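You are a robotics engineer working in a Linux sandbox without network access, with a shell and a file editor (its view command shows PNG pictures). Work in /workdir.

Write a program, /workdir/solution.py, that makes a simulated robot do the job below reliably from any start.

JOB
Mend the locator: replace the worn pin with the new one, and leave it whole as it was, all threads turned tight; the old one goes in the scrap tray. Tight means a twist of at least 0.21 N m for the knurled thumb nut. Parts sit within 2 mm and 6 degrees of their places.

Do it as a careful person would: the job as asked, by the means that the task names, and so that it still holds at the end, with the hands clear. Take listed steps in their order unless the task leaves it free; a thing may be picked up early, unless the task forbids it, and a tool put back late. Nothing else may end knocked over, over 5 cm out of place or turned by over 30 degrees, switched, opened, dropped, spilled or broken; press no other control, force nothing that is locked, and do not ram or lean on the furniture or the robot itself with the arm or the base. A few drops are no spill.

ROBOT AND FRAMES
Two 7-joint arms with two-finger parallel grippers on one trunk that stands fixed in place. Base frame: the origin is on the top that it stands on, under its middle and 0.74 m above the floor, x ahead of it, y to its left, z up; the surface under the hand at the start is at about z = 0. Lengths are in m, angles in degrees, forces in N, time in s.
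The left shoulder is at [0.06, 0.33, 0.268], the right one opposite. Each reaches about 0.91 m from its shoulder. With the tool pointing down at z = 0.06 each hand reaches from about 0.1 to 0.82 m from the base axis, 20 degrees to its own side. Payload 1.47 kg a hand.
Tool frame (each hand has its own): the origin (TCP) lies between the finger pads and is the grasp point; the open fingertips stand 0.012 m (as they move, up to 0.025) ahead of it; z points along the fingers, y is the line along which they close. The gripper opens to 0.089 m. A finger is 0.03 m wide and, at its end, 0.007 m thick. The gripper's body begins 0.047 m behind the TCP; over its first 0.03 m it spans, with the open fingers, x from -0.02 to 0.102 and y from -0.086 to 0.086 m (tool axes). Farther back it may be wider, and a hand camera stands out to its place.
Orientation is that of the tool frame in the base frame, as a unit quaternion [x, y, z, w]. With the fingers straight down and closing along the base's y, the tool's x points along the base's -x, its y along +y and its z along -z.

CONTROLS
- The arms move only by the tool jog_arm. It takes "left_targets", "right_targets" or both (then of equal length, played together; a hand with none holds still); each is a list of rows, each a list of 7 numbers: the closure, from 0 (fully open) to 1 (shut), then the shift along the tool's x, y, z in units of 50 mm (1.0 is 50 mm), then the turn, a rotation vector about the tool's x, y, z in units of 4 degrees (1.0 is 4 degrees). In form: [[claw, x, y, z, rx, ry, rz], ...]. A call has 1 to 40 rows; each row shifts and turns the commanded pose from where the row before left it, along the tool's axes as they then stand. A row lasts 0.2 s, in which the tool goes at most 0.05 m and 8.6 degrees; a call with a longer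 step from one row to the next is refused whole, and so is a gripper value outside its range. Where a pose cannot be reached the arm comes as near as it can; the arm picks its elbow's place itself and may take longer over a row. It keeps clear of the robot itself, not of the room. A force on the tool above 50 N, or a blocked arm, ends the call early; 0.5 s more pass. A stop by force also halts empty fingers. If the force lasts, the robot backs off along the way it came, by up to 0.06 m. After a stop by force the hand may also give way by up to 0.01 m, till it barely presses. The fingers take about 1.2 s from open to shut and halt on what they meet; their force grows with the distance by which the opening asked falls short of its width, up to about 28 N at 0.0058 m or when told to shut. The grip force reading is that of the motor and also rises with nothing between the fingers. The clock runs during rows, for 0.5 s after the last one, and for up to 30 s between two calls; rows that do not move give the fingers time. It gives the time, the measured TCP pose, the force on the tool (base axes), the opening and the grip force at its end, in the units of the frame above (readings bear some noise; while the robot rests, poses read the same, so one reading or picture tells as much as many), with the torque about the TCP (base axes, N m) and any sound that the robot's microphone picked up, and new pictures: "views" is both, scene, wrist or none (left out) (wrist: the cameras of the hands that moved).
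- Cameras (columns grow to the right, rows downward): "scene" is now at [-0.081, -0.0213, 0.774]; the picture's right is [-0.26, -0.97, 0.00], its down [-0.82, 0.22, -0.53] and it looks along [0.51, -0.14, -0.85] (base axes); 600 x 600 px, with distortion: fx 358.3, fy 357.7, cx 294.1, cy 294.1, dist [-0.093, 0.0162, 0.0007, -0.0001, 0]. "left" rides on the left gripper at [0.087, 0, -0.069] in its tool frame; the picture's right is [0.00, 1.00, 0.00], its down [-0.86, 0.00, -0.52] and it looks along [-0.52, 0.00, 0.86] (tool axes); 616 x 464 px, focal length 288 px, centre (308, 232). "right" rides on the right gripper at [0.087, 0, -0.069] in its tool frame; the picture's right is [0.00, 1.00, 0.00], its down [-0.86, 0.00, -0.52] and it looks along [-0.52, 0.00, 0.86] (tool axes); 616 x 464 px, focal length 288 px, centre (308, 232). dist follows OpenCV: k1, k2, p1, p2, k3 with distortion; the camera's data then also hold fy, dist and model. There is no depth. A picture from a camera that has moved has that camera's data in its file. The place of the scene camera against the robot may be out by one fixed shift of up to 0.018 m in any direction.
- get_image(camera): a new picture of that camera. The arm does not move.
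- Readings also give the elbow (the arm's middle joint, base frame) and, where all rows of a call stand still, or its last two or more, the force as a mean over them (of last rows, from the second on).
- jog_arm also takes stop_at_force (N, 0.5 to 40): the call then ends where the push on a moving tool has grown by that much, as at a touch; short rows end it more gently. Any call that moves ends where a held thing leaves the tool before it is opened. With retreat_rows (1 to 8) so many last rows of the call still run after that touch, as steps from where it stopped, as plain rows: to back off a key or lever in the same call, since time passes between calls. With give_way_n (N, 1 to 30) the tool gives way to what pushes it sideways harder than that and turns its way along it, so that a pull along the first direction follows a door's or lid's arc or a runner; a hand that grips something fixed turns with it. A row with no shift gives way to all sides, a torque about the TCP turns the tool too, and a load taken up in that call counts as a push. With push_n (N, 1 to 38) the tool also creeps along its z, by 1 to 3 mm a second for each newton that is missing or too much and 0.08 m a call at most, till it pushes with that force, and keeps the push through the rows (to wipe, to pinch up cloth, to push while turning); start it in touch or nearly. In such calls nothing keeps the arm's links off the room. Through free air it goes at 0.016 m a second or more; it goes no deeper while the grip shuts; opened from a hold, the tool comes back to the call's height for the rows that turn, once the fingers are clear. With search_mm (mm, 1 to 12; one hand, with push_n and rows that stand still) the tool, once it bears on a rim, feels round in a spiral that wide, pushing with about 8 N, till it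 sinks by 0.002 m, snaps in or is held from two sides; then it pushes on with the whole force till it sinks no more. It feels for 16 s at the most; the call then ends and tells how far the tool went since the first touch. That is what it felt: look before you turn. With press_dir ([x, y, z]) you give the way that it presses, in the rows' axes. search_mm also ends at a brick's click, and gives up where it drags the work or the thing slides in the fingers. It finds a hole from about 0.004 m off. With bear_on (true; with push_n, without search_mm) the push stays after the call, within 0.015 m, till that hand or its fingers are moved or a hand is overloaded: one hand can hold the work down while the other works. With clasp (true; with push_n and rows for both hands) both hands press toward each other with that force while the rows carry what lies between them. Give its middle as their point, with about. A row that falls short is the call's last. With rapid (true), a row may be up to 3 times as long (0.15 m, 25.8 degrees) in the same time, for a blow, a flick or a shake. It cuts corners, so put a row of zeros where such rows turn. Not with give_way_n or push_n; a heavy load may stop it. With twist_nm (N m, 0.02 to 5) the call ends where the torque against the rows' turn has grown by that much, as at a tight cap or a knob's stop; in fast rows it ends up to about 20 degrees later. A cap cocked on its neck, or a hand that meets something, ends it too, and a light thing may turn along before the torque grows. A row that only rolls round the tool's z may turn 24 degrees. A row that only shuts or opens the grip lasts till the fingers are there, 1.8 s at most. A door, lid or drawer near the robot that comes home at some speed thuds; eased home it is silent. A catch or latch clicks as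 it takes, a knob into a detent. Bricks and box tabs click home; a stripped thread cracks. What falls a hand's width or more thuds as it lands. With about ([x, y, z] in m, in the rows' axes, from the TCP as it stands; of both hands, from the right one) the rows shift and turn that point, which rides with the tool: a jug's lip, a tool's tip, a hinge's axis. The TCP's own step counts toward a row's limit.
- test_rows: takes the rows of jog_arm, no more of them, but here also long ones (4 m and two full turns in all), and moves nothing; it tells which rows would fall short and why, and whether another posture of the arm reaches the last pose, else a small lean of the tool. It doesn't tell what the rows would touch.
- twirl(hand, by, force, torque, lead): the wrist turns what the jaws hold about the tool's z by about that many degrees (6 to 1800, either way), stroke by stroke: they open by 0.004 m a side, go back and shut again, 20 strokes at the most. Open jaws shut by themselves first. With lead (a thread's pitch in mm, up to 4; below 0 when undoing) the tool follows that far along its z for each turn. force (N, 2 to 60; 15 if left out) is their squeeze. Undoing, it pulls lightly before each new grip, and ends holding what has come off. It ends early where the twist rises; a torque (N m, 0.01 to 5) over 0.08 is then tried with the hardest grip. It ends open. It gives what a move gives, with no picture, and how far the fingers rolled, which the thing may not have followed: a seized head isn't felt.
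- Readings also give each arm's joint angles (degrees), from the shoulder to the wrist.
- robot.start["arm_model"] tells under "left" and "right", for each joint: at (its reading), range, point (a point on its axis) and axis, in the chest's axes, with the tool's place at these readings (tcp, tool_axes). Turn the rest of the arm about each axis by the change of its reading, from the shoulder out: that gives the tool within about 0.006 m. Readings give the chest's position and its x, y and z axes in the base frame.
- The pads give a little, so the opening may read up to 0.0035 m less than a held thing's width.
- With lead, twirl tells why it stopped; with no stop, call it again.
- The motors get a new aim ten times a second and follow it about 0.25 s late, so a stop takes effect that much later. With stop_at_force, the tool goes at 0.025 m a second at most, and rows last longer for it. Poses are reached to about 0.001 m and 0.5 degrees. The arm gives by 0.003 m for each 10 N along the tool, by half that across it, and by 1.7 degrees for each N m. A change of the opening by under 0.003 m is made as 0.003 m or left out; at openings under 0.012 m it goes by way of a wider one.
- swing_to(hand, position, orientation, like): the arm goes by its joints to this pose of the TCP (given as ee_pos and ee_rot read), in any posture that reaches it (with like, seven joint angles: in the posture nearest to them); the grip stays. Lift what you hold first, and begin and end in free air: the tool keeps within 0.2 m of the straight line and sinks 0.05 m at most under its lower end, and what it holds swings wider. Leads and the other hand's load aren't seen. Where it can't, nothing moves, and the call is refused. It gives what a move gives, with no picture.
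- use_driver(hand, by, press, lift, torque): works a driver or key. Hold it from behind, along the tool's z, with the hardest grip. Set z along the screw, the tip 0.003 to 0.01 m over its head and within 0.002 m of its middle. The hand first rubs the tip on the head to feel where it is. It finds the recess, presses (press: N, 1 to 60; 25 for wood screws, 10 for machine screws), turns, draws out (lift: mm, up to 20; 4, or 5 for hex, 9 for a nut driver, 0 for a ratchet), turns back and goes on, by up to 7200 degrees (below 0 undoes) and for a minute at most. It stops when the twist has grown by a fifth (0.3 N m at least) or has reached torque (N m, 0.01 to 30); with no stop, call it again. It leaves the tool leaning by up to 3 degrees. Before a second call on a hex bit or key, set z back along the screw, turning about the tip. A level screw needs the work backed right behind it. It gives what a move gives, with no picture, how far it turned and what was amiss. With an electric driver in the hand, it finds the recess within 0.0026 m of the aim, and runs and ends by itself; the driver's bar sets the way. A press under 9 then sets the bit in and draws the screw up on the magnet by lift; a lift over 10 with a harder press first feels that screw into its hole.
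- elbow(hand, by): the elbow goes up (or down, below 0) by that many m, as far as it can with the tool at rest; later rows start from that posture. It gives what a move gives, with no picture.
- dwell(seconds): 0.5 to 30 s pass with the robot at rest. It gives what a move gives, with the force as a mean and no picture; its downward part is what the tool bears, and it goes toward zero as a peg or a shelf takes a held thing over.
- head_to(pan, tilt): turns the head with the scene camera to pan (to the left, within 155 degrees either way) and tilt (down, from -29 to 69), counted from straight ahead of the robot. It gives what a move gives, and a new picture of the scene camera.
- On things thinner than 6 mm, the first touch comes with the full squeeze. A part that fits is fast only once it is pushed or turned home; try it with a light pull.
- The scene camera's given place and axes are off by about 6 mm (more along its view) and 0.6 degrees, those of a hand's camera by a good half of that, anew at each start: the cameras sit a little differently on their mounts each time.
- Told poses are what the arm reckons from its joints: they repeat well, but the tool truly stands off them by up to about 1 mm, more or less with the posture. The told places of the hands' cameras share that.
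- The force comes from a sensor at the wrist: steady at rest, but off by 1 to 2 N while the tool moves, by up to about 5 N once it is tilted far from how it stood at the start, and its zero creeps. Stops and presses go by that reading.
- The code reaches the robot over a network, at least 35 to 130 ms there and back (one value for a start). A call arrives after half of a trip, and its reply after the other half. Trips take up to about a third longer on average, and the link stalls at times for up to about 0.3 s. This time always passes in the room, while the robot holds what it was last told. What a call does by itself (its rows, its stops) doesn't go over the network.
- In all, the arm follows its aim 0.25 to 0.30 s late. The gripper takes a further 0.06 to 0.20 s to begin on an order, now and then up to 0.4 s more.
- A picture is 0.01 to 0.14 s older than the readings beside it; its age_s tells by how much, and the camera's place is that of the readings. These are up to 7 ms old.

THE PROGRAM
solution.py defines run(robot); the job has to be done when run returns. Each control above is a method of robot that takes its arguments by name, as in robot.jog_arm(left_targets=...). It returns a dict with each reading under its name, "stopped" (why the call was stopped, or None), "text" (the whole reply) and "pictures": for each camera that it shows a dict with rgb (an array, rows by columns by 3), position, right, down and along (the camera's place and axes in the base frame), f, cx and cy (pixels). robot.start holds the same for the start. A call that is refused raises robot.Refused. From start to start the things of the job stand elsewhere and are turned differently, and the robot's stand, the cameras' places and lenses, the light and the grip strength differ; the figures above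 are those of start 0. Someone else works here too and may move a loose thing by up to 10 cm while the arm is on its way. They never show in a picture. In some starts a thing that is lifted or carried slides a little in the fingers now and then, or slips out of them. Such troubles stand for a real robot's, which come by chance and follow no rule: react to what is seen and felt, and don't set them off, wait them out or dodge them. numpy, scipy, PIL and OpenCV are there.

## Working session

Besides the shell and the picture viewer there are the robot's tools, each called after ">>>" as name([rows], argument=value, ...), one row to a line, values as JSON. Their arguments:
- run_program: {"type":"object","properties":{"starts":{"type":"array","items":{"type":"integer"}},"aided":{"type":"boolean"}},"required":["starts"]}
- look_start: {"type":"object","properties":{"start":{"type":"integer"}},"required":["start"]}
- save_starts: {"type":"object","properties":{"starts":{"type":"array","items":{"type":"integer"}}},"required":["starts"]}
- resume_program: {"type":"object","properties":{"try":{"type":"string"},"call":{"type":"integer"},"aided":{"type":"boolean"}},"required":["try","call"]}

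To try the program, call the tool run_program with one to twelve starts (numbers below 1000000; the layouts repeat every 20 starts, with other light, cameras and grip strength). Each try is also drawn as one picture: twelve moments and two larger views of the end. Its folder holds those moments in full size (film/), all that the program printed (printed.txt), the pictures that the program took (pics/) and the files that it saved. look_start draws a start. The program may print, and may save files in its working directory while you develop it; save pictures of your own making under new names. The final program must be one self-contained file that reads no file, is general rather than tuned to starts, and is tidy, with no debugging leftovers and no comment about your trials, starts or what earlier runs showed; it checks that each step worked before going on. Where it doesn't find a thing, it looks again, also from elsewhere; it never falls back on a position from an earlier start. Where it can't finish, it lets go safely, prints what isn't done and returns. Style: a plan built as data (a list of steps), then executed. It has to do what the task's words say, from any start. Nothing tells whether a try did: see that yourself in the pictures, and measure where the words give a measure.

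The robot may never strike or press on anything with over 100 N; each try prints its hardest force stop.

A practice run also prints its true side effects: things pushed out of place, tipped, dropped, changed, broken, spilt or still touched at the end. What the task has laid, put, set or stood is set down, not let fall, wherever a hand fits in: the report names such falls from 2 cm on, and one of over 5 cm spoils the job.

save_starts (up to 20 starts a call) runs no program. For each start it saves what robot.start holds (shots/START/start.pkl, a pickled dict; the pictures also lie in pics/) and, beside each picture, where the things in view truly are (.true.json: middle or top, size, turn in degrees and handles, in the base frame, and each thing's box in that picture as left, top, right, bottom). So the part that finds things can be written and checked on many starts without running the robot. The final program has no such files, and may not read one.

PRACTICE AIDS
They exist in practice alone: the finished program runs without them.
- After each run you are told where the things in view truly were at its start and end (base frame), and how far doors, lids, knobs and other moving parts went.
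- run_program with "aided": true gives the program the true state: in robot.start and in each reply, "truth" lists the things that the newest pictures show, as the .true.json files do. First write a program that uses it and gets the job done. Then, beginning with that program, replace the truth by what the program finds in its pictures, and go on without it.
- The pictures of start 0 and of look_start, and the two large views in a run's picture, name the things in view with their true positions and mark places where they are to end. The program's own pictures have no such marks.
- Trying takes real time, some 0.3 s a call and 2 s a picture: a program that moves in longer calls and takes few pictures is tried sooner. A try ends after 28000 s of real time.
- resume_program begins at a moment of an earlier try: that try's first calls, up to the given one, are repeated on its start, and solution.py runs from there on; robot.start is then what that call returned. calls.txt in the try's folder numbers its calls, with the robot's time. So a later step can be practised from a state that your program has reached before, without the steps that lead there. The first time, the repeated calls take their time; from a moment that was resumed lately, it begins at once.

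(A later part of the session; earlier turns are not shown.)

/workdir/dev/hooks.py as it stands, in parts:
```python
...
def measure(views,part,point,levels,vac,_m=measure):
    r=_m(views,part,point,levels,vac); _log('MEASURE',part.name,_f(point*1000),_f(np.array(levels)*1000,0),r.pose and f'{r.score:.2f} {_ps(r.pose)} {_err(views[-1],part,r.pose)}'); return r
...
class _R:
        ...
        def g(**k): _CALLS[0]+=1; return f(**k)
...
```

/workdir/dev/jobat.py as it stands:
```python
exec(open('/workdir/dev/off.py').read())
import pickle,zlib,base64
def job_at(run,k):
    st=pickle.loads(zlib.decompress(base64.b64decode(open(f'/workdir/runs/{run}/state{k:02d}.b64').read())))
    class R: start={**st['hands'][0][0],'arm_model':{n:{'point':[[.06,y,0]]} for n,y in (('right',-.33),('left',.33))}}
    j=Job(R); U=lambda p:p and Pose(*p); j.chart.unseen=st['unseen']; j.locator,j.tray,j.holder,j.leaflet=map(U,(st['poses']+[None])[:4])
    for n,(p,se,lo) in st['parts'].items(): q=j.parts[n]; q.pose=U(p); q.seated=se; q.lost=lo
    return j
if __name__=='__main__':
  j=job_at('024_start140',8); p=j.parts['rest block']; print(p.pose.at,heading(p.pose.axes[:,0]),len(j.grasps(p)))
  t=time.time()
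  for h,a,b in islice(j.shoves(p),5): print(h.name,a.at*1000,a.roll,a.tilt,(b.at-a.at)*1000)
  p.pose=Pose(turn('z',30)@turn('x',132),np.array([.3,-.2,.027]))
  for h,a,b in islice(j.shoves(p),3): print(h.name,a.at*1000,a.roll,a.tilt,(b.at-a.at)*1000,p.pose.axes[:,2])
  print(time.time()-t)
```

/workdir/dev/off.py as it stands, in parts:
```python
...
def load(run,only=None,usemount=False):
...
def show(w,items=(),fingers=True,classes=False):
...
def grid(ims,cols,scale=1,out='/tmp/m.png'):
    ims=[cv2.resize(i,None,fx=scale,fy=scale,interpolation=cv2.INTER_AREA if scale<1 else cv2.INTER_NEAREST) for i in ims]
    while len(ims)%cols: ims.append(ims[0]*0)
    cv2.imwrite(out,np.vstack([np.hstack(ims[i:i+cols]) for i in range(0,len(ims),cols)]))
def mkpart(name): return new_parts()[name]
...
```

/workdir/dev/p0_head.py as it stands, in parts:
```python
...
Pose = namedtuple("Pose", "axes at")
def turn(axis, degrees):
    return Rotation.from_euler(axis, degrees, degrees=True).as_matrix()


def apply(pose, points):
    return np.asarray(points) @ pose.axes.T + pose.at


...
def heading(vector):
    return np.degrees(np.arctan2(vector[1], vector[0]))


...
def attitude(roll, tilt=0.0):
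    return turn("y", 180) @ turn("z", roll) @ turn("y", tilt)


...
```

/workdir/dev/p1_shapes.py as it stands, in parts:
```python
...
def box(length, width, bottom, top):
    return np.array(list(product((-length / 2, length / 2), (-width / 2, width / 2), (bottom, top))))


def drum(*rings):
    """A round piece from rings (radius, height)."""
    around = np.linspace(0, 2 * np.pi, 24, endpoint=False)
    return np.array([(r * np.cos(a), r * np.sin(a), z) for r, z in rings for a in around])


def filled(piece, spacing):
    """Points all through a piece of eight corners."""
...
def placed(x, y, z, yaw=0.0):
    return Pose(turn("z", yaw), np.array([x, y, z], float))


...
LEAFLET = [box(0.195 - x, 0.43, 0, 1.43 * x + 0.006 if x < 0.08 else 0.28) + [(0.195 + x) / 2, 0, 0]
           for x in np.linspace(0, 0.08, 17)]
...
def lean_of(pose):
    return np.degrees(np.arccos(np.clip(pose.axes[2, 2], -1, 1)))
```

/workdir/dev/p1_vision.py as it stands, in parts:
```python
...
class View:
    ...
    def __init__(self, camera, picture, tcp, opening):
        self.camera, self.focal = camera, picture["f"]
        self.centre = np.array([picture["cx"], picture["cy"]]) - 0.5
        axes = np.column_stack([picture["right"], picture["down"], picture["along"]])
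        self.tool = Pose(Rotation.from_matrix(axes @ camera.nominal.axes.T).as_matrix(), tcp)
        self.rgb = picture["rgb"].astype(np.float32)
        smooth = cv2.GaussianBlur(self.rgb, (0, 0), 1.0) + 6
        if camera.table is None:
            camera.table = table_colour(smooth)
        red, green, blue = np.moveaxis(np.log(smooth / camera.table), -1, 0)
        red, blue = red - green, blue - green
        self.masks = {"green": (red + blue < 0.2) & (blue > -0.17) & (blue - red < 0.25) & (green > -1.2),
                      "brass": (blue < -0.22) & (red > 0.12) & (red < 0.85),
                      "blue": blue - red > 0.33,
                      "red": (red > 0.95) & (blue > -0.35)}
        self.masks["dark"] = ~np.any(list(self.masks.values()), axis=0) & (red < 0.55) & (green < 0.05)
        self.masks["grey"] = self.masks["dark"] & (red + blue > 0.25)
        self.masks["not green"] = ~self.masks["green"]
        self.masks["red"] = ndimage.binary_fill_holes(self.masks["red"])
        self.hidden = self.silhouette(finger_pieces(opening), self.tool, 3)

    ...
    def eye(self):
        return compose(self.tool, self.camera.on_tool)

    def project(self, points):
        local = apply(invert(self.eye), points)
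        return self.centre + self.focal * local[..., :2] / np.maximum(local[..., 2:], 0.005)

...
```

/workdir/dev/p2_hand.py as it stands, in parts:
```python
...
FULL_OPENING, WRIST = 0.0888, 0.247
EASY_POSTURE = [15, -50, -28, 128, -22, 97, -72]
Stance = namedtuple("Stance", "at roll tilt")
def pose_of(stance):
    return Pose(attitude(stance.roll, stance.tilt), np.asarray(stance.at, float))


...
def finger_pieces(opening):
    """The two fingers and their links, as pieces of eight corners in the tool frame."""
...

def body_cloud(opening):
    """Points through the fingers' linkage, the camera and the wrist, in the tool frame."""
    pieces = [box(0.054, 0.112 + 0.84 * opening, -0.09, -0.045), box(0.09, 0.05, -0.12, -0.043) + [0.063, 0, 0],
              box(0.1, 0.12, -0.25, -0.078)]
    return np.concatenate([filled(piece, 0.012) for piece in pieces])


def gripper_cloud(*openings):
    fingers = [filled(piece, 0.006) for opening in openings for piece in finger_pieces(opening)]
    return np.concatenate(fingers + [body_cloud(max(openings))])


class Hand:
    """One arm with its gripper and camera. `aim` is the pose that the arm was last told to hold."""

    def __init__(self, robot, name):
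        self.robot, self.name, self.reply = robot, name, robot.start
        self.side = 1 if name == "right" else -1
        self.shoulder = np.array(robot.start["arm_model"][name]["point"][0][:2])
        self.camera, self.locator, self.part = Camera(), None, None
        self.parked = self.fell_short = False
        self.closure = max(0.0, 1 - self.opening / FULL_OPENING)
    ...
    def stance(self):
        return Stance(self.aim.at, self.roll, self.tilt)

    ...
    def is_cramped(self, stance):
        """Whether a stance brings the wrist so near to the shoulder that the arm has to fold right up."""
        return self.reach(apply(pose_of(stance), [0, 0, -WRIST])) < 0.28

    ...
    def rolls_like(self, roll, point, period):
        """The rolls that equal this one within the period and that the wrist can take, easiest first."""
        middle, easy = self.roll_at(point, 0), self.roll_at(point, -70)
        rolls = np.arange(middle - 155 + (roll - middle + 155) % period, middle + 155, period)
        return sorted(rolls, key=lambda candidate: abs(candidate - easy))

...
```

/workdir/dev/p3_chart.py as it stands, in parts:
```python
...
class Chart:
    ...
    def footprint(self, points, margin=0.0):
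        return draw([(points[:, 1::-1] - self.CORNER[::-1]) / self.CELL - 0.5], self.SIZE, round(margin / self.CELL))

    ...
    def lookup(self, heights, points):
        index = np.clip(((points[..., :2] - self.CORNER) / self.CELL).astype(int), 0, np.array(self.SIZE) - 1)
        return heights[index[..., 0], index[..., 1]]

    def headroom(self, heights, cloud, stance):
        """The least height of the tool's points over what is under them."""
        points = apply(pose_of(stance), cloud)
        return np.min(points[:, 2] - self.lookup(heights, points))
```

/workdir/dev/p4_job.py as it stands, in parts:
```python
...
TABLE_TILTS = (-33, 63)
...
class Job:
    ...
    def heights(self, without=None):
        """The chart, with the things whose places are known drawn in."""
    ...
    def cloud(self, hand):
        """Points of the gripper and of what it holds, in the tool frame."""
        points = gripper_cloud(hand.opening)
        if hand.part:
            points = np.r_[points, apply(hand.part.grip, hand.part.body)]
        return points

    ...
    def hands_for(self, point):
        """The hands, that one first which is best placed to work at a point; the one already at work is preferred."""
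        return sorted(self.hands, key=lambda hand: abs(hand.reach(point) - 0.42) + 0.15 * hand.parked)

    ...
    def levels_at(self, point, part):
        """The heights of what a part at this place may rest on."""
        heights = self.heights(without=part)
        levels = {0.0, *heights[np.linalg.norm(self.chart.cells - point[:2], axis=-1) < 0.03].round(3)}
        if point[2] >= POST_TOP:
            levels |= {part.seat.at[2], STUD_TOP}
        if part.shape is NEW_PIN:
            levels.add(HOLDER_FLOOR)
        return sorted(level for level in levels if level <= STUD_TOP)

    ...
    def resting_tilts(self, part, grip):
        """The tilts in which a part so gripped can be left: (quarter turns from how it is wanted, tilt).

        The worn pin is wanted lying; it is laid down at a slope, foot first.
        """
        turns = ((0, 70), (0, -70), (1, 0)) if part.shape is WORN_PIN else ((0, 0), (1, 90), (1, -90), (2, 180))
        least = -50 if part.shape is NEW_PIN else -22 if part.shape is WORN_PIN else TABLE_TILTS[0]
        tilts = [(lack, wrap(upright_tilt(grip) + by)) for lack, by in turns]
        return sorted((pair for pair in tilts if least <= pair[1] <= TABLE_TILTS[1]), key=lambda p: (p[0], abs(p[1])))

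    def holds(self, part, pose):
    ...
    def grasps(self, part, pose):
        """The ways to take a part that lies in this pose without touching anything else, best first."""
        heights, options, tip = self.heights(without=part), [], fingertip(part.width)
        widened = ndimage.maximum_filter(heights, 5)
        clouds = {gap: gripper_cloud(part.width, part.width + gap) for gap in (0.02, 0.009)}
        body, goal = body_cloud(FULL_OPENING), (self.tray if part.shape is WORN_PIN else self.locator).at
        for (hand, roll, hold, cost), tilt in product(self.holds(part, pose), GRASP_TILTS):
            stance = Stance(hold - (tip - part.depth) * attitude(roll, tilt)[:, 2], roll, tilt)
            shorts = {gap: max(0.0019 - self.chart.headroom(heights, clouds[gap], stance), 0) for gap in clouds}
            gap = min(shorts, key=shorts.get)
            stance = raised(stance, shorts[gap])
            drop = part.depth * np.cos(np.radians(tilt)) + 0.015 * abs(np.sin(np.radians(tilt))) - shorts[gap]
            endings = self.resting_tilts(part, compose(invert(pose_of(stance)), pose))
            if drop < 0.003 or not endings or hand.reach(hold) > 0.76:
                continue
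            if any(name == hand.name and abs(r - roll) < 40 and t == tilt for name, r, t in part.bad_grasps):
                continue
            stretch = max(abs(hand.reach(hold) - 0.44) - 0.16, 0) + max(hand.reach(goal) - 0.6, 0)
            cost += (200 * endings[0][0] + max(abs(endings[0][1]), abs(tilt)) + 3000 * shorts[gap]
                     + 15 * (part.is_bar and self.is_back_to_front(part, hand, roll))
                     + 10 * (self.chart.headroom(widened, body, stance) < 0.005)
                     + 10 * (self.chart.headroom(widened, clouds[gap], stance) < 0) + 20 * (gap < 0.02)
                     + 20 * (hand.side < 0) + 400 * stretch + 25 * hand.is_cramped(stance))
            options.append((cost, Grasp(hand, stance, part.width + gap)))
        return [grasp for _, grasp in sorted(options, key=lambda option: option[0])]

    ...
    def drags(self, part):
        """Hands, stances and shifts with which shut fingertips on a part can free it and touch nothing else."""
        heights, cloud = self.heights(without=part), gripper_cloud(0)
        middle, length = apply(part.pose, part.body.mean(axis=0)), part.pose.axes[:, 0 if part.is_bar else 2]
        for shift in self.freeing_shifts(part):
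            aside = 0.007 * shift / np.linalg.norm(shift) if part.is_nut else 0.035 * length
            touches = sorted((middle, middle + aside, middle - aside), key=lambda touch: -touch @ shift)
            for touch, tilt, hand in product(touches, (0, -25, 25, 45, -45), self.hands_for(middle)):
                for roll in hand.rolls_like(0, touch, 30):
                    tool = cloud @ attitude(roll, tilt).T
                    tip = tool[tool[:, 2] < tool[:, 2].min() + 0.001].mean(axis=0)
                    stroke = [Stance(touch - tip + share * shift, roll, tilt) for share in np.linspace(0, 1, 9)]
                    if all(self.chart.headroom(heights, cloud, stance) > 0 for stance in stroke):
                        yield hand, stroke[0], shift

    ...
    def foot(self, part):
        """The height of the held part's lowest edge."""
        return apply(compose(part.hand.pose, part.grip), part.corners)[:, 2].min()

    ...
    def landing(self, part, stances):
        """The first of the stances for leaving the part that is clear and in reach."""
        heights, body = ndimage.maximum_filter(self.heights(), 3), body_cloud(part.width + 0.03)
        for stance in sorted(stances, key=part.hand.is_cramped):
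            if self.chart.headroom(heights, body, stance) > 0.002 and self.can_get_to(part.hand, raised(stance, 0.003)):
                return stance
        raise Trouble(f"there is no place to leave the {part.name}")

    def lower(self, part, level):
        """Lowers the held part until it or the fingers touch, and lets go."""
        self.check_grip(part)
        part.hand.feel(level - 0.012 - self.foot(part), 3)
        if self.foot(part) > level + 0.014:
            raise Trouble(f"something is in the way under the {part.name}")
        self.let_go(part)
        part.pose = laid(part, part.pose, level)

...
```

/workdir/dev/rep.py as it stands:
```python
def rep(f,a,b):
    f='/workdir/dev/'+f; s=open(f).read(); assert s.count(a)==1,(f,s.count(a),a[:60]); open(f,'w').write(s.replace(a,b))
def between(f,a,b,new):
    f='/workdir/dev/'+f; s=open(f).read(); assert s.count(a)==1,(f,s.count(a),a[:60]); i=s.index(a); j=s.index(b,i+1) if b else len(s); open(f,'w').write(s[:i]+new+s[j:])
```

```bash
cd /workdir && cat > /tmp/a.py <<'E'
exec(open('/workdir/dev/off.py').read())
run='046_start18'; V=load(run); ims=[]
for l in open(f'/workdir/runs/{run}/hand.jsonl'):
    h=json.loads(l); w=V[h['n']]; P=Pose(np.array(h['axes']),np.array(h['at'])); op=h['op']
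    im=cv2.resize(show(w,fingers=False),None,fx=2.5,fy=2.5,interpolation=cv2.INTER_CUBIC); im=np.clip(im*1.4,0,255).astype(np.uint8)
    pcs=[box(0.054, 0.112 + 0.84 * op, -0.09, -0.045), box(0.09, 0.05, -0.12, -0.043) + [0.063, 0, 0],box(0.1, 0.12, -0.25, -0.078)]+finger_pieces(op)
    if 'NEW' in sys.argv: pcs=body_pieces(op)+finger_pieces(op)
    for pc in pcs:
        q=(w.project(apply(P,pc))+.5)*2.5-.5; cv2.polylines(im,[cv2.convexHull(q.astype(np.int32))],True,(255,0,255),1)
    x,y=((w.project(apply(P,[0,0,-.11])))*2.5).astype(int); print(h['n'],x,y,w.eye.at,heading(P.axes[:,0]))
    ims.append(np.pad(im,((400,400),(400,400),(0,0)))[y+400-330:y+400+290,x+400-230:x+400+230])
grid(ims[:2]+ims[2:4]+ims[4:6],3,1)
E
python /tmp/a.py
```

```text
1 768 630 [0.3  0.33 0.44] 180.0
2 768 631 [0.3  0.33 0.44] 89.8379760077813
3 768 630 [0.3  0.33 0.44] 0.0
4 768 630 [0.3  0.33 0.44] -90.16208130496294
5 768 630 [0.3  0.33 0.44] -179.65622601047113
6 769 630 [0.3  0.33 0.44] 89.91907381156462
7 769 630 [0.3  0.33 0.44] -0.22918304165708572
8 768 631 [0.3  0.33 0.44] -90.0
```

View /tmp/m.png

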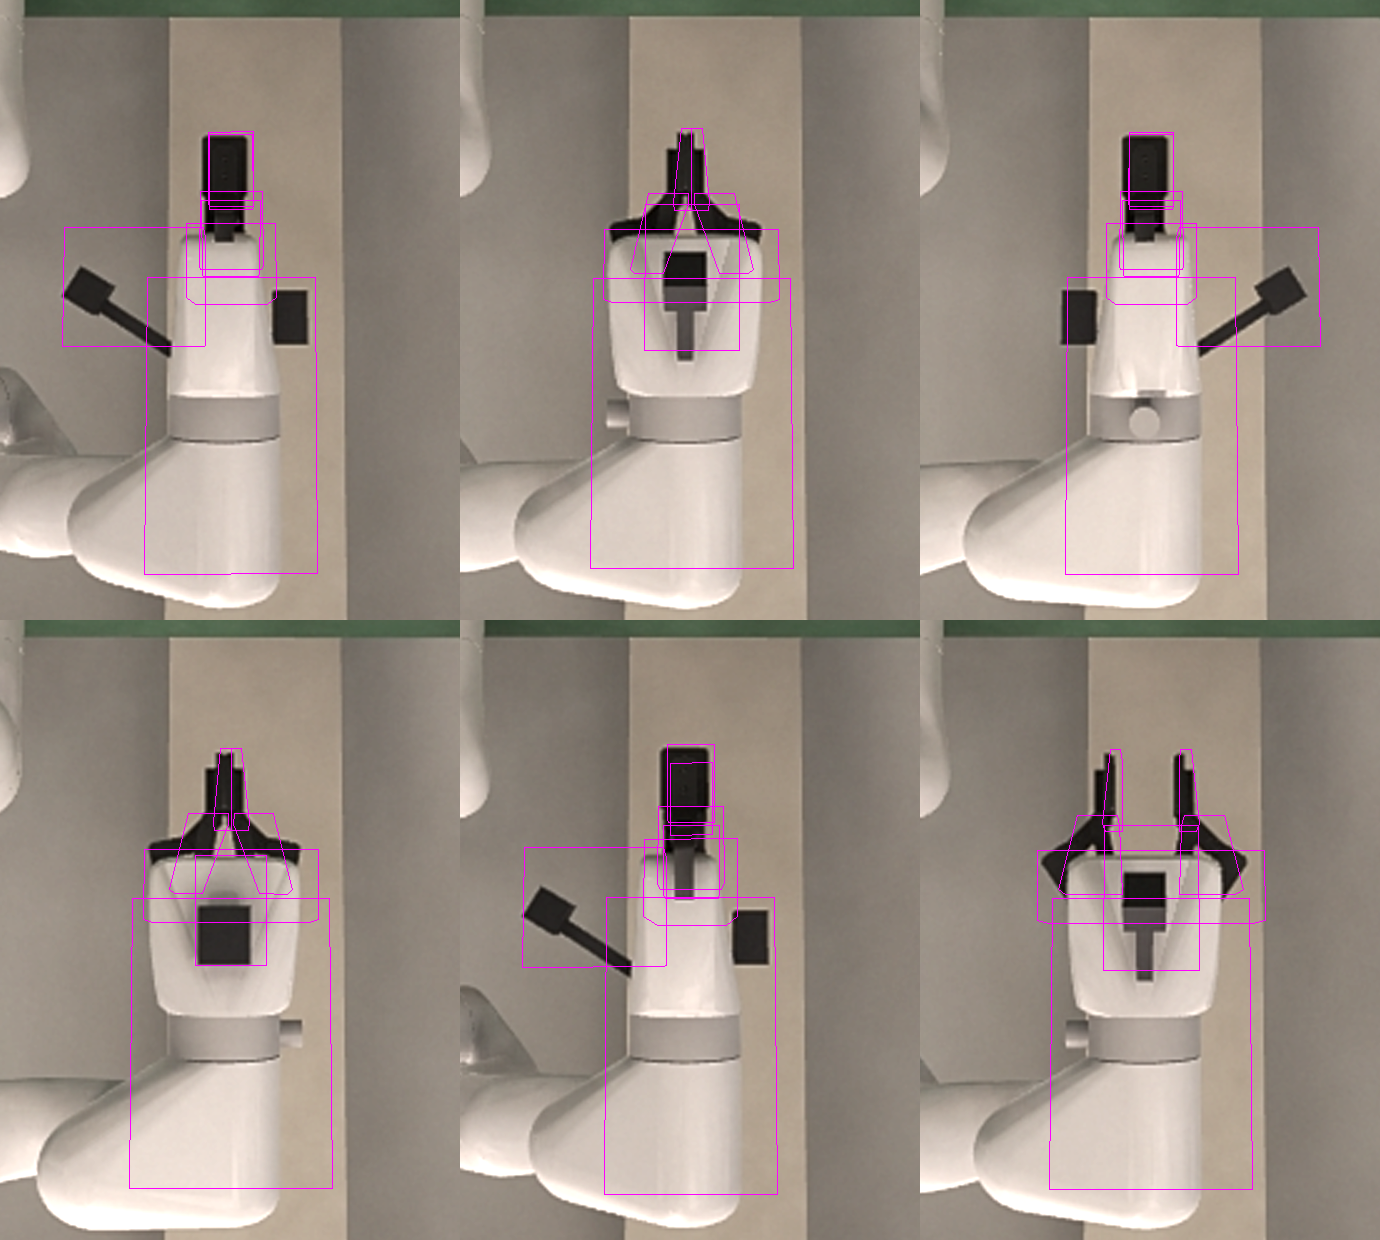

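```bash
cd /workdir && grep -B7 -A4 "TROUBLE the right arm was stopped" runs/045_start4005/moves.txt | cut -c1-200; cat > /tmp/ed.py <<'E'
exec(open('/workdir/dev/rep.py').read())
between('p2_hand.py','def body_cloud(opening):','def gripper_cloud','''def body_pieces(opening):
    """The knuckles, the palm, the box on its back, the camera on its stalk and the wrist, in the tool frame."""
    slabs = [(0.055 + 0.42 * opening, (-0.02, -0.036), (0.02, -0.036), (-0.02, -0.08), (0.02, -0.08)),
             (0.054, (-0.027, -0.045), (0.027, -0.045), (-0.039, -0.155), (0.039, -0.155)),
             (0.020, (-0.059, -0.078), (-0.03, -0.078), (-0.059, -0.121), (-0.03, -0.121)),
             (0.016, (0.098, -0.062), (0.114, -0.086), (0.03, -0.103), (0.04, -0.131)),
             (0.055, (-0.055, -0.15), (0.055, -0.15), (-0.055, -0.25), (0.055, -0.25))]
    return [np.array([(x, y, z) for x, z in corners for y in (-half, half)]) for half, *corners in slabs]


def body_cloud(opening):
    return np.concatenate([filled(piece, 0.012) for piece in body_pieces(opening)])


''')
rep('p1_vision.py','"brass": (blue < -0.22) & (red > 0.12) & (red < 0.85),','"brass": (red > 0.12) & (blue < np.where(red < 0.85, -0.22, -0.35)),')
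E
python /tmp/ed.py; python /tmp/a.py NEW >/dev/null
```

```text
[830] GRIP first nut w25.5 r75 t0
[830] VIEW 133 note_grip<take<fetch
[830] HELD first nut 0.98 d(-0.1 0.0 -0.0) hold(-0.4 0.0 16.1) lean0.1 ERR(-0.0 -0.5 0.0) yaw38.7 ttilt0
[832] feel<take<fetch r (341.6 -171.8 46.1) r74.9 t0.1 F(0.2 -0.1 -1.0) T-0.01 w25.5 q(-7 -7 38 159 9 27 -82)  
[832] VIEW 134 check_grip<take<fetch
[832] HELD first nut 0.98 d(0.0 0.0 -0.0) hold(-0.4 0.0 16.0) lean0.1 ERR(-0.3 -0.2 0.1) yaw38.8 ttilt0
[839] travel r (520.4 -196.5 78.7) r-135.1 t60.2 F(0.6 -0.4 -0.7) T-0.03 w25.5 q(-100 -58 139 106 139 -42 -48) stopped in row 24 (right hand):  
[839] TROUBLE the right arm was stopped (stopped in row 24 (right hand): the arm was blocked; the commanded pose is now the measured one)
[840] feel<recover r (521.0 -196.2 83.2) r-135.3 t60.1 F(0.0 -0.6 -0.9) T0.03 w25.5 q(-100 -57 139 106 139 -42 -49)  
[846] travel r (540.5 -210.6 66.8) r46.5 t0.3 F(0.3 0.1 -0.8) T-0.01 w25.5 q(-98 -60 100 117 66 70 -162)  
[846] DROPPED first nut corner (541 -211 4) from 39 tilt 0
[847] open_to r (540.5 -210.5 66.8) r46.5 t0.2 F(0.4 0.2 -0.3) T-0.01 w36.0 q(-98 -60 100 117 66 70 -162)  
```

View /tmp/m.png

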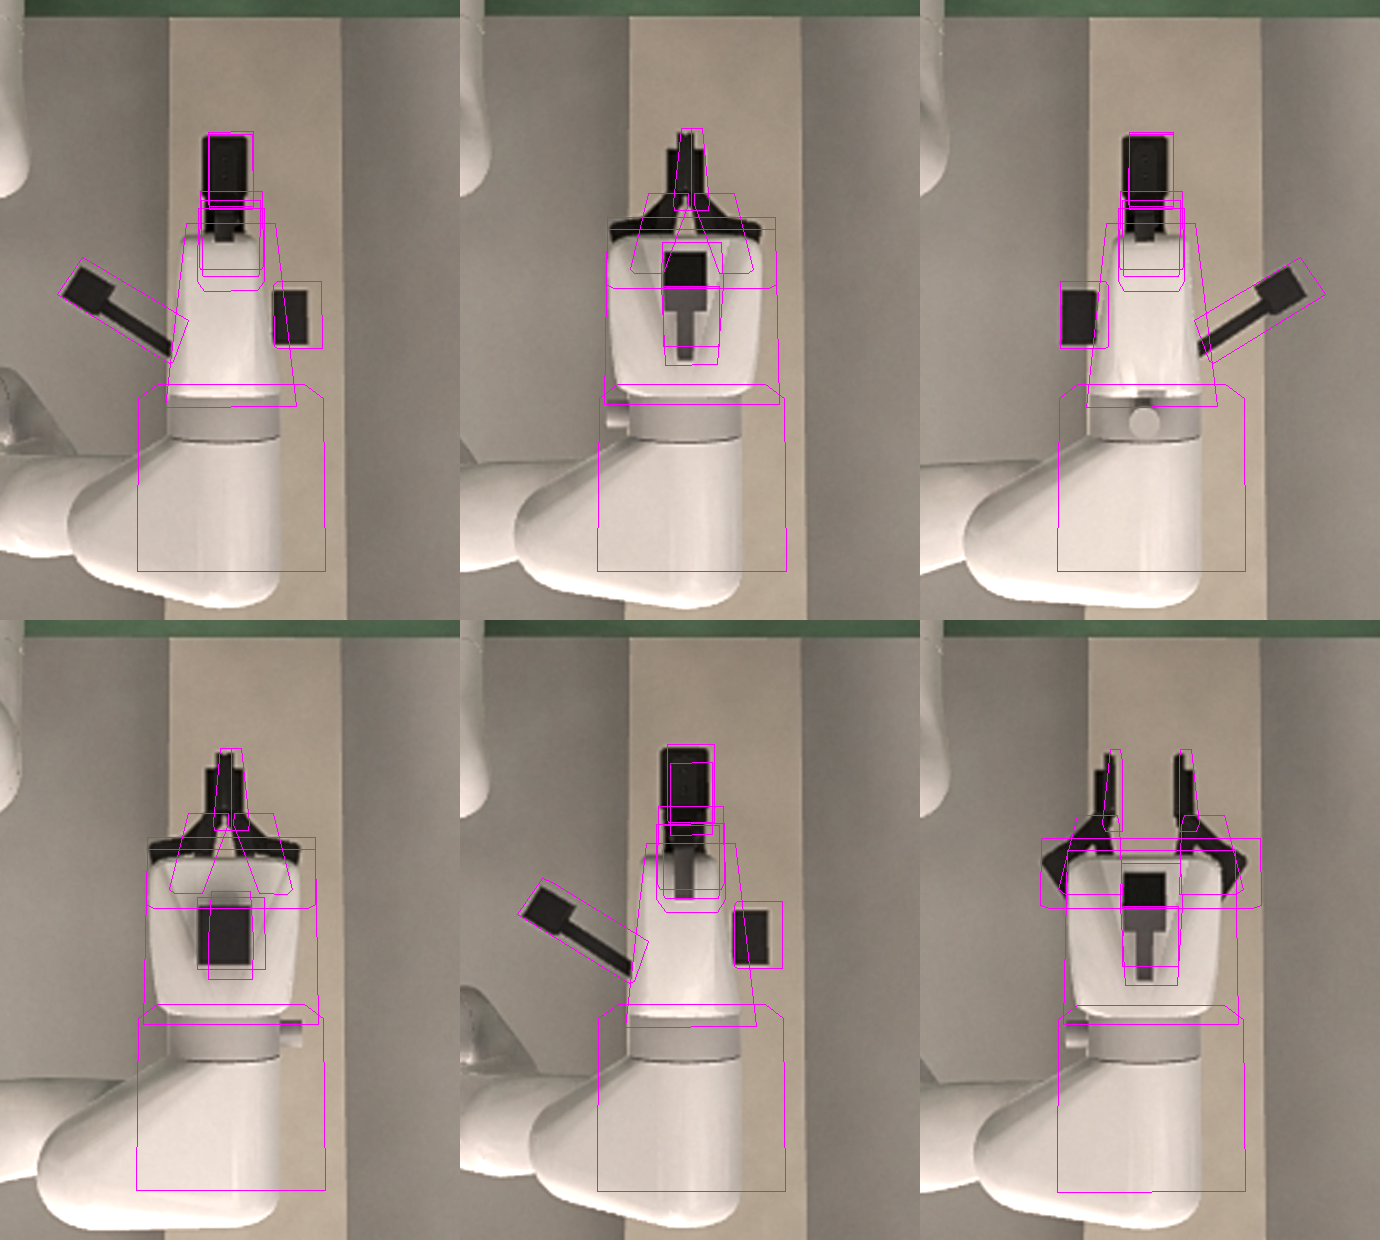

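```bash
cd /workdir && cat > /tmp/fk.py <<'E'
import pickle,numpy as np
from scipy.spatial.transform import Rotation as Ro
np.set_printoptions(precision=3,suppress=True,linewidth=200)
S=pickle.load(open('/workdir/shots/5/start.pkl','rb')); 
def fk(name,q):
    M=S['arm_model'][name]; P=np.array(M['point'],float); A=np.array(M['axis'],float); t=np.array(M['tcp'],float); d=np.array(q)-M['at']
    for i in range(7):
        R=Ro.from_rotvec(A[i]*d[i],degrees=True); P[i+1:]=R.apply(P[i+1:]-P[i])+P[i] if i<6 else P[i+1:]; A[i+1:]=R.apply(A[i+1:]) if i<6 else A[i+1:]; t=R.apply(t-P[i])+P[i]
    return np.r_[P,[t]]+[0,0,.268]
if __name__=='__main__':
    print(S['arm_model']['right']['range'])
    print(fk('right',[-100,-58,139,106,139,-42,-48]))
E
python /tmp/fk.py; grep -h "blocked" runs/0[2-4]*/printed.txt | sort | uniq -c; grep -l "blocked" runs/0[2-4]*/printed.txt
```

```text
[[-175.0, 175.0], [-116.0, 118.0], [-175.0, 175.0], [-3.0, 181.0], [-175.0, 175.0], [-95.0, 178.0], [-175.0, 175.0]]
[[ 0.06  -0.33   0.268]
 [ 0.06  -0.33   0.268]
 [ 0.103 -0.085  0.423]
 [ 0.141 -0.071  0.39 ]
 [ 0.389  0.011  0.155]
 [ 0.389  0.011  0.155]
 [ 0.426 -0.107  0.152]
 [ 0.517 -0.2    0.079]]
      1 drop 4 corner: the right arm was stopped (stopped in row 24 (right hand): the arm was blocked; the commanded pose is now the measured one)
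runs/045_start4005/printed.txt
```

```bash
cd /workdir && cat > /tmp/ed.py <<'E'
exec(open('/workdir/dev/rep.py').read())
rep('p2_hand.py','''class Hand:
''','''def hang(part, grip, tilt):
    """How far a part so gripped hangs over the lowest corner of the fingers."""
    down = -attitude(0, tilt)[2]
    return np.max(np.concatenate(finger_pieces(part.width)) @ down) - np.max(apply(grip, part.corners) @ down)


class Hand:
''')
rep('p2_hand.py','''EASY_POSTURE =''','''WRIST_SWEEP = drum((0.13, -0.06), (0.10, -0.09), (0.06, -0.11))
EASY_POSTURE =''')
rep('p3_chart.py','''    def headroom(self''','''    def crowds_wrist(self, heights, stance):
        """Whether something stands where the housing of the wrist may be, which depends on the arm's posture."""
        points = apply(pose_of(stance), [0, 0, -WRIST]) + WRIST_SWEEP
        return np.any(self.lookup(heights, points) > points[:, 2])

    def headroom(self''')
rep('p4_job.py','''        return sorted((pair for pair in tilts if least <= pair[1] <= TABLE_TILTS[1]), key=lambda p: (p[0], abs(p[1])))
''','''        return sorted(((lack, tilt) for lack, tilt in tilts
                       if least <= tilt <= TABLE_TILTS[1] and hang(part, grip, tilt) < 0.012),
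                      key=lambda ending: (ending[0], abs(ending[1])))
''')
rep('p4_job.py','''                     + 20 * (hand.side < 0) + 400 * stretch + 25 * hand.is_cramped(stance))
''','''                     + 20 * (hand.side < 0) + 400 * stretch + 25 * hand.is_cramped(stance)
                     + 700 * self.chart.crowds_wrist(heights, stance))
''')
rep('p4_job.py','''        for stance in sorted(stances, key=part.hand.is_cramped):
''','''        for stance in sorted(stances, key=lambda s: (self.chart.crowds_wrist(heights, s), part.hand.is_cramped(s))):
''')
rep('p4_job.py','''        if self.foot(part) > level + 0.014:
''','''        if apply(part.hand.pose, self.cloud(part.hand))[:, 2].min() > level + 0.012:
''')
rep('p4_job.py','''        heights = self.heights(without=part)
        levels = {0.0, *heights[np.linalg.norm(self.chart.cells - point[:2], axis=-1) < 0.03].round(3)}
''','''        near = np.linalg.norm(self.chart.cells - point[:2], axis=-1) < 0.03
        if self.leaflet:
            near &= ~self.chart.footprint(apply(self.leaflet, LEAFLET[0]))
        levels = {0.0, *self.heights(without=part)[near].round(3)}
''')
rep('p4_job.py','(0, -25, 25, 45, -45), self.hands_for(middle)','GRASP_TILTS, self.hands_for(middle)')
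rep('p4_job.py','for roll in hand.rolls_like(0, touch, 30):','for roll in hand.rolls_like(0, touch, 15):')
E
python /tmp/ed.py; sed -n '/def freeing_shifts/,/def take(/p' dev/p4_job.py; cat > /tmp/a.py <<'E'
import sys
src=open('/workdir/dev/jobat.py').read().split("if __name__")[0]; exec(src)
for run,k,pose in (('045_start4001',5,placed(.401,.051,0)),('045_start4015',3,Pose(turn('z',202)@turn('y',90),np.array([.3573,.0056,.014]))),('045_start4005',3,Pose(turn('z',10)@turn('y',90),np.array([.397,.128,.014])))):
    j=job_at(run,k); p=j.parts['first nut']; p.pose=pose; p.lost=False
    H=j.heights(without=p); cl=gripper_cloud(0); mid=apply(pose,p.body.mean(0))
    t=time.time(); print(run,[(g.hand.name[0],round(g.stance.roll),g.stance.tilt,j.chart.crowds_wrist(H,g.stance)) for g in j.grasps(p,pose)[:8]],time.time()-t)
    t=time.time(); print([(h.name[0],round(s.roll),s.tilt,(sh*1000).round()[:2],j.chart.crowds_wrist(H,s)) for h,s,sh in islice(j.drags(p),5)],time.time()-t)
    for tilt in (-45,-30,-15,0,15,30,45,60):
        row=[]
        for roll in range(0,360,15):
            tool=cl@attitude(roll,tilt).T; tip=tool[tool[:,2]<tool[:,2].min()+.001].mean(0)
            row.append(j.chart.headroom(H,cl,Stance(mid+[.007,0,.005]-tip,roll,tilt))*1000)
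        print(f'{tilt:4d}',' '.join(f'{r:4.0f}' for r in row))
from itertools import combinations
for run,ns,k,pt in (('045_start4005',[137,138,139],10,(.5427,-.2145,.0075)),('045_start4004',[142,143,144],10,(.4064,-.3115,.014))):
    V=load(run,only=set(ns),usemount=True); vs=[V[n] for n in ns]; p=mkpart('first nut')
    for sub in [vs,*combinations(vs,2)]:
        t=time.time(); s,po=measure(sub,p,np.array(pt),[0,.004,.035],lambda a:True); print(run,len(sub),round(s,2),po and (apply(po,[0,0,.009])*1000,lean_of(po)),round(time.time()-t,1))
E
python /tmp/a.py
```

```text
    def freeing_shifts(self, part):
        """Shifts, shortest first, that bring a part to where it can be taken, or that tip a bar off its edge."""
        heights, body = self.heights(without=part), apply(part.pose, part.body)
        if part.is_bar and is_banked(part.pose):
            yield from (length * turn("z", heading(part.pose.axes[:, 2]))[:, 0] for length in (-0.045, 0.045))
        for length, bearing in product((0.02, 0.04, 0.07, 0.10, 0.14), range(0, 360, 30)):
            shift = length * turn("z", bearing)[:, 0]
            clashes = [np.sum(self.chart.lookup(heights, body + share * shift) > body[:, 2] + 0.005)
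                       for share in np.linspace(0, 1, 9)]
            if max(clashes) == clashes[0] and self.grasps(part, slid(part.pose, shift)):
                yield shift

    def drags(self, part):
        """Hands, stances and shifts with which shut fingertips on a part can free it and touch nothing else."""
        heights, cloud = self.heights(without=part), gripper_cloud(0)
        middle, length = apply(part.pose, part.body.mean(axis=0)), part.pose.axes[:, 0 if part.is_bar else 2]
        for shift in self.freeing_shifts(part):
            aside = 0.007 * shift / np.linalg.norm(shift) if part.is_nut else 0.035 * length
            touches = sorted((middle, middle + aside, middle - aside), key=lambda touch: -touch @ shift)
            for touch, tilt, hand in product(touches, GRASP_TILTS, self.hands_for(middle)):
                for roll in hand.rolls_like(0, touch, 15):
                    tool = cloud @ attitude(roll, tilt).T
                    tip = tool[tool[:, 2] < tool[:, 2].min() + 0.001].mean(axis=0)
                    stroke = [Stance(touch - tip + share * shift, roll, tilt) for share in np.linspace(0, 1, 9)]
                    if all(self.chart.headroom(heights, cloud, stance) > 0 for stance in stroke):
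                        yield hand, stroke[0], shift

    def draw_out(self, part):
        """Drags a part on the table that cannot be taken where and as it lies. It has to be looked for afterwards."""
        is_lying = part.pose.at[2] < 0.06 and not (part.is_pin and lean_of(part.pose) < 10)
        drags = (drag for drag in islice(self.drags(part), 25 * is_lying) if self.can_get_to(*drag[:2]))
        hand, stance, shift = next(drags, (None, None, None))
        if hand:
            hand.open_to(0)
            self.travel(hand, self.above(hand, stance))
            if hand.feel(stance.at[2] - hand.aim.at[2] - 0.003, 3):
                hand.drag(shift)
        part.lost, part.bad_grasps = not part.seated, []
        if not hand:
            raise Trouble(f"no hand can get at the {part.name}")

    def take(self, part):
045_start4001 [] 0.4864976406097412
[] 19.85656714439392
 -45 -107 -107 -114 -116 -109  -97  -79  -50 -100 -155 -171 -171 -163 -171 -171 -155   -5  -50  -79  -80 -109 -116 -114 -107
 -30  -74  -74  -83 -101 -105  -82  -68  -58  -37  -48  -87  -87  -77  -87  -87  -67  -37  -58  -68  -69 -105 -101  -83  -74
 -15  -71  -64  -67  -61  -81  -67  -62  -58  -53  -50  -34    0    5    0  -34  -50  -53  -58  -62  -67  -81  -61  -56  -64
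   0  -58  -58  -49  -57  -57  -63  -63  -63  -57  -57  -48  -21  -21  -21  -48  -57  -57  -63  -63  -63  -57  -57  -48  -58
  15  -39  -39  -34  -50  -53  -58  -62  -67  -81  -61  -54  -67  -67  -67  -54  -61  -81  -67  -62  -58  -53  -50  -34  -39
  30  -77  -87  -87  -67  -37  -58  -68  -69 -105 -101  -83  -78  -83  -78  -83 -101 -105  -82  -68  -58  -37  -48  -87  -87
  45 -163 -171 -171 -155   14  -50  -79  -80 -109 -116 -114 -107 -107 -107 -114 -116 -109  -97  -79  -50 -100 -155 -171 -171
  60 -213 -213 -213 -213 -174  -41  -92 -104 -103 -129 -131 -131 -131 -131 -131 -129 -112 -112  -92  -41 -186 -213 -213 -213
045_start4015 [] 0.45627522468566895
[('l', -120, -45, array([ -0., -20.]), np.True_), ('r', 240, -45, array([ -0., -20.]), np.True_), ('r', 60, 45, array([ -0., -20.]), np.True_), ('l', -120, -45, array([ -0., -20.]), np.True_), ('r', 240, -45, array([ -0., -20.]), np.True_)] 2.973374128341675
 -45 -102 -109 -109 -111 -104  -92  -74  -52 -142 -166 -253 -257 -257 -257 -255 -166   -1  -52  -74  -82 -104 -111 -109 -109
 -30  -69  -78  -87  -96 -100  -77  -63  -58  -43 -111 -215 -219 -219 -219 -215 -130  -43  -58  -63  -64 -100  -96  -87  -78
 -15  -59  -59  -62  -65  -86  -62  -56  -56  -51  -45  -35  -13  -13  -13  -35  -45  -51  -56  -56  -62  -86  -56  -57  -59
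   0  -48  -48  -43  -52  -58  -58  -52  -58  -58  -52  -47  -47  -16  -47  -43  -52  -58  -58  -52  -58  -58  -52  -43  -48
  15  -34  -34  -35  -45  -51  -56  -56  -62  -86  -56  -57  -62  -62  -62  -49  -65  -86  -62  -56  -56  -51  -45  -35  -34
  30 -120 -130 -130 -130  -43  -58  -63  -64 -100  -96  -87  -78  -73  -78  -87  -96 -100  -77  -63  -58  -43 -111 -130 -130
  45 -189 -189 -189 -166   10  -52  -74  -82 -104 -111 -109 -109 -102 -109 -109 -111 -104  -92  -74  -52 -142 -166 -172 -189
  60 -237 -237 -232 -210  -31    2  -87  -99 -107 -124 -126 -126 -126 -126 -126 -124 -107 -107  -87    7 -203 -208 -232 -237
045_start4005 [] 0.4660806655883789
[('l', -75, 45, array([ 0., 20.]), np.True_)] 9.120225667953491
 -45  -95 -109 -104  -92  -92  -85  -52  -29 -166 -179 -257 -258 -258 -258 -258 -257 -172  -25  -74  -80 -109 -110 -110  -95
 -30  -60  -78  -87  -68  -81  -71  -58  -43  -91 -130 -223 -228 -228 -228 -228 -219 -130  -43  -63  -65  -78  -81  -80  -73
 -15  -55  -55  -47  -56  -57  -56  -56  -48  -45  -35 -180 -186 -192 -192 -186  -49  -45  -48  -56  -56  -56  -61  -74  -74
   0  -39  -39  -34  -52  -52  -52  -52  -52  -52  -52  -27 -150 -158 -158  -10  -52  -52  -52  -52  -52  -52  -52  -58  -58
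  15  -28  -28  -71  -49  -45  -48  -56  -56  -56  -56  -42  -43  -62  -43  -43  -56  -57  -56  -56  -48  -45  -35  -71  -49
  30 -157 -157 -135 -130 -130  -43  -63  -65  -78  -81  -83  -83  -78  -78  -87  -68  -81  -71  -58  -43  -91 -130 -135 -157
  45 -212 -212 -204 -197 -172   -4  -74  -80 -109 -102  -95  -95  -95 -109 -104  -92  -92  -85  -52  -29 -166 -179 -204 -212
  60 -248 -248 -242 -237 -214  -31  -89  -93 -126 -126 -121 -121 -121 -126 -124 -107 -107  -79  -36  -13 -208 -226 -242 -248
045_start4005 3 0.75 (array([ 543.2, -214.2,   13. ]), np.float64(0.0)) 2.5
045_start4005 2 0.71 (array([ 543.19, -214.38,   13.  ]), np.float64(8.537736462515939e-07)) 1.5
045_start4005 2 0.85 (array([ 543.21, -214.13,   13.  ]), np.float64(0.0)) 1.4
045_start4005 2 0.7 (array([ 543.13, -213.98,   13.  ]), np.float64(0.0)) 1.4
045_start4004 3 0.83 (array([ 402.89, -314.31,   16.28]), np.float64(47.0)) 2.4
045_start4004 2 0.99 (array([ 403.01, -314.16,   16.28]), np.float64(47.0)) 0.9
045_start4004 2 0.75 (array([ 402.68, -314.34,   16.28]), np.float64(47.0)) 1.3
045_start4004 2 0.61 (array([ 403.01, -315.07,   16.28]), np.float64(47.0)) 1.4
```

```bash
cd /workdir; ls; ls dev; wc -l dev/p*.py; cat dev/build.sh
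```

```text
dev
lst.py
pics
runs
shots
solution.py
start0
badnut.py
bak_a
build.sh
cases.py
drops.py
drops2.py
e1.py
e2.py
e3.py
e4.py
e5.py
e6.py
e7.py
e8.py
ev.sh
final_a.py.txt
hooks.py
jobat.py
lastviews.py
lefty.py
lib.py
log.sh
mc.py
mont.py
moved.py
off.py
p0_head.py
p1_shapes.py
p1_vision.py
p2_hand.py
p3_chart.py
p4_job.py
p5_plan.py
pick.py
rep.py
resume.sh
stats.py
stress.py
tm.py
   56 dev/p0_head.py
  116 dev/p1_shapes.py
  323 dev/p1_vision.py
  231 dev/p2_hand.py
   74 dev/p3_chart.py
  792 dev/p4_job.py
   49 dev/p5_plan.py
   11 dev/pick.py
 1652 total
#!/bin/bash
# build.sh [final]: final = without hooks
cd /workdir
if [ "$1" = final ]; then cat dev/p[0-9]_*.py > solution.py; else cat dev/p[0-9]_*.py dev/hooks.py $1 > solution.py; fi
python -c "import solution" && rm -rf __pycache__ && wc -l solution.py
```

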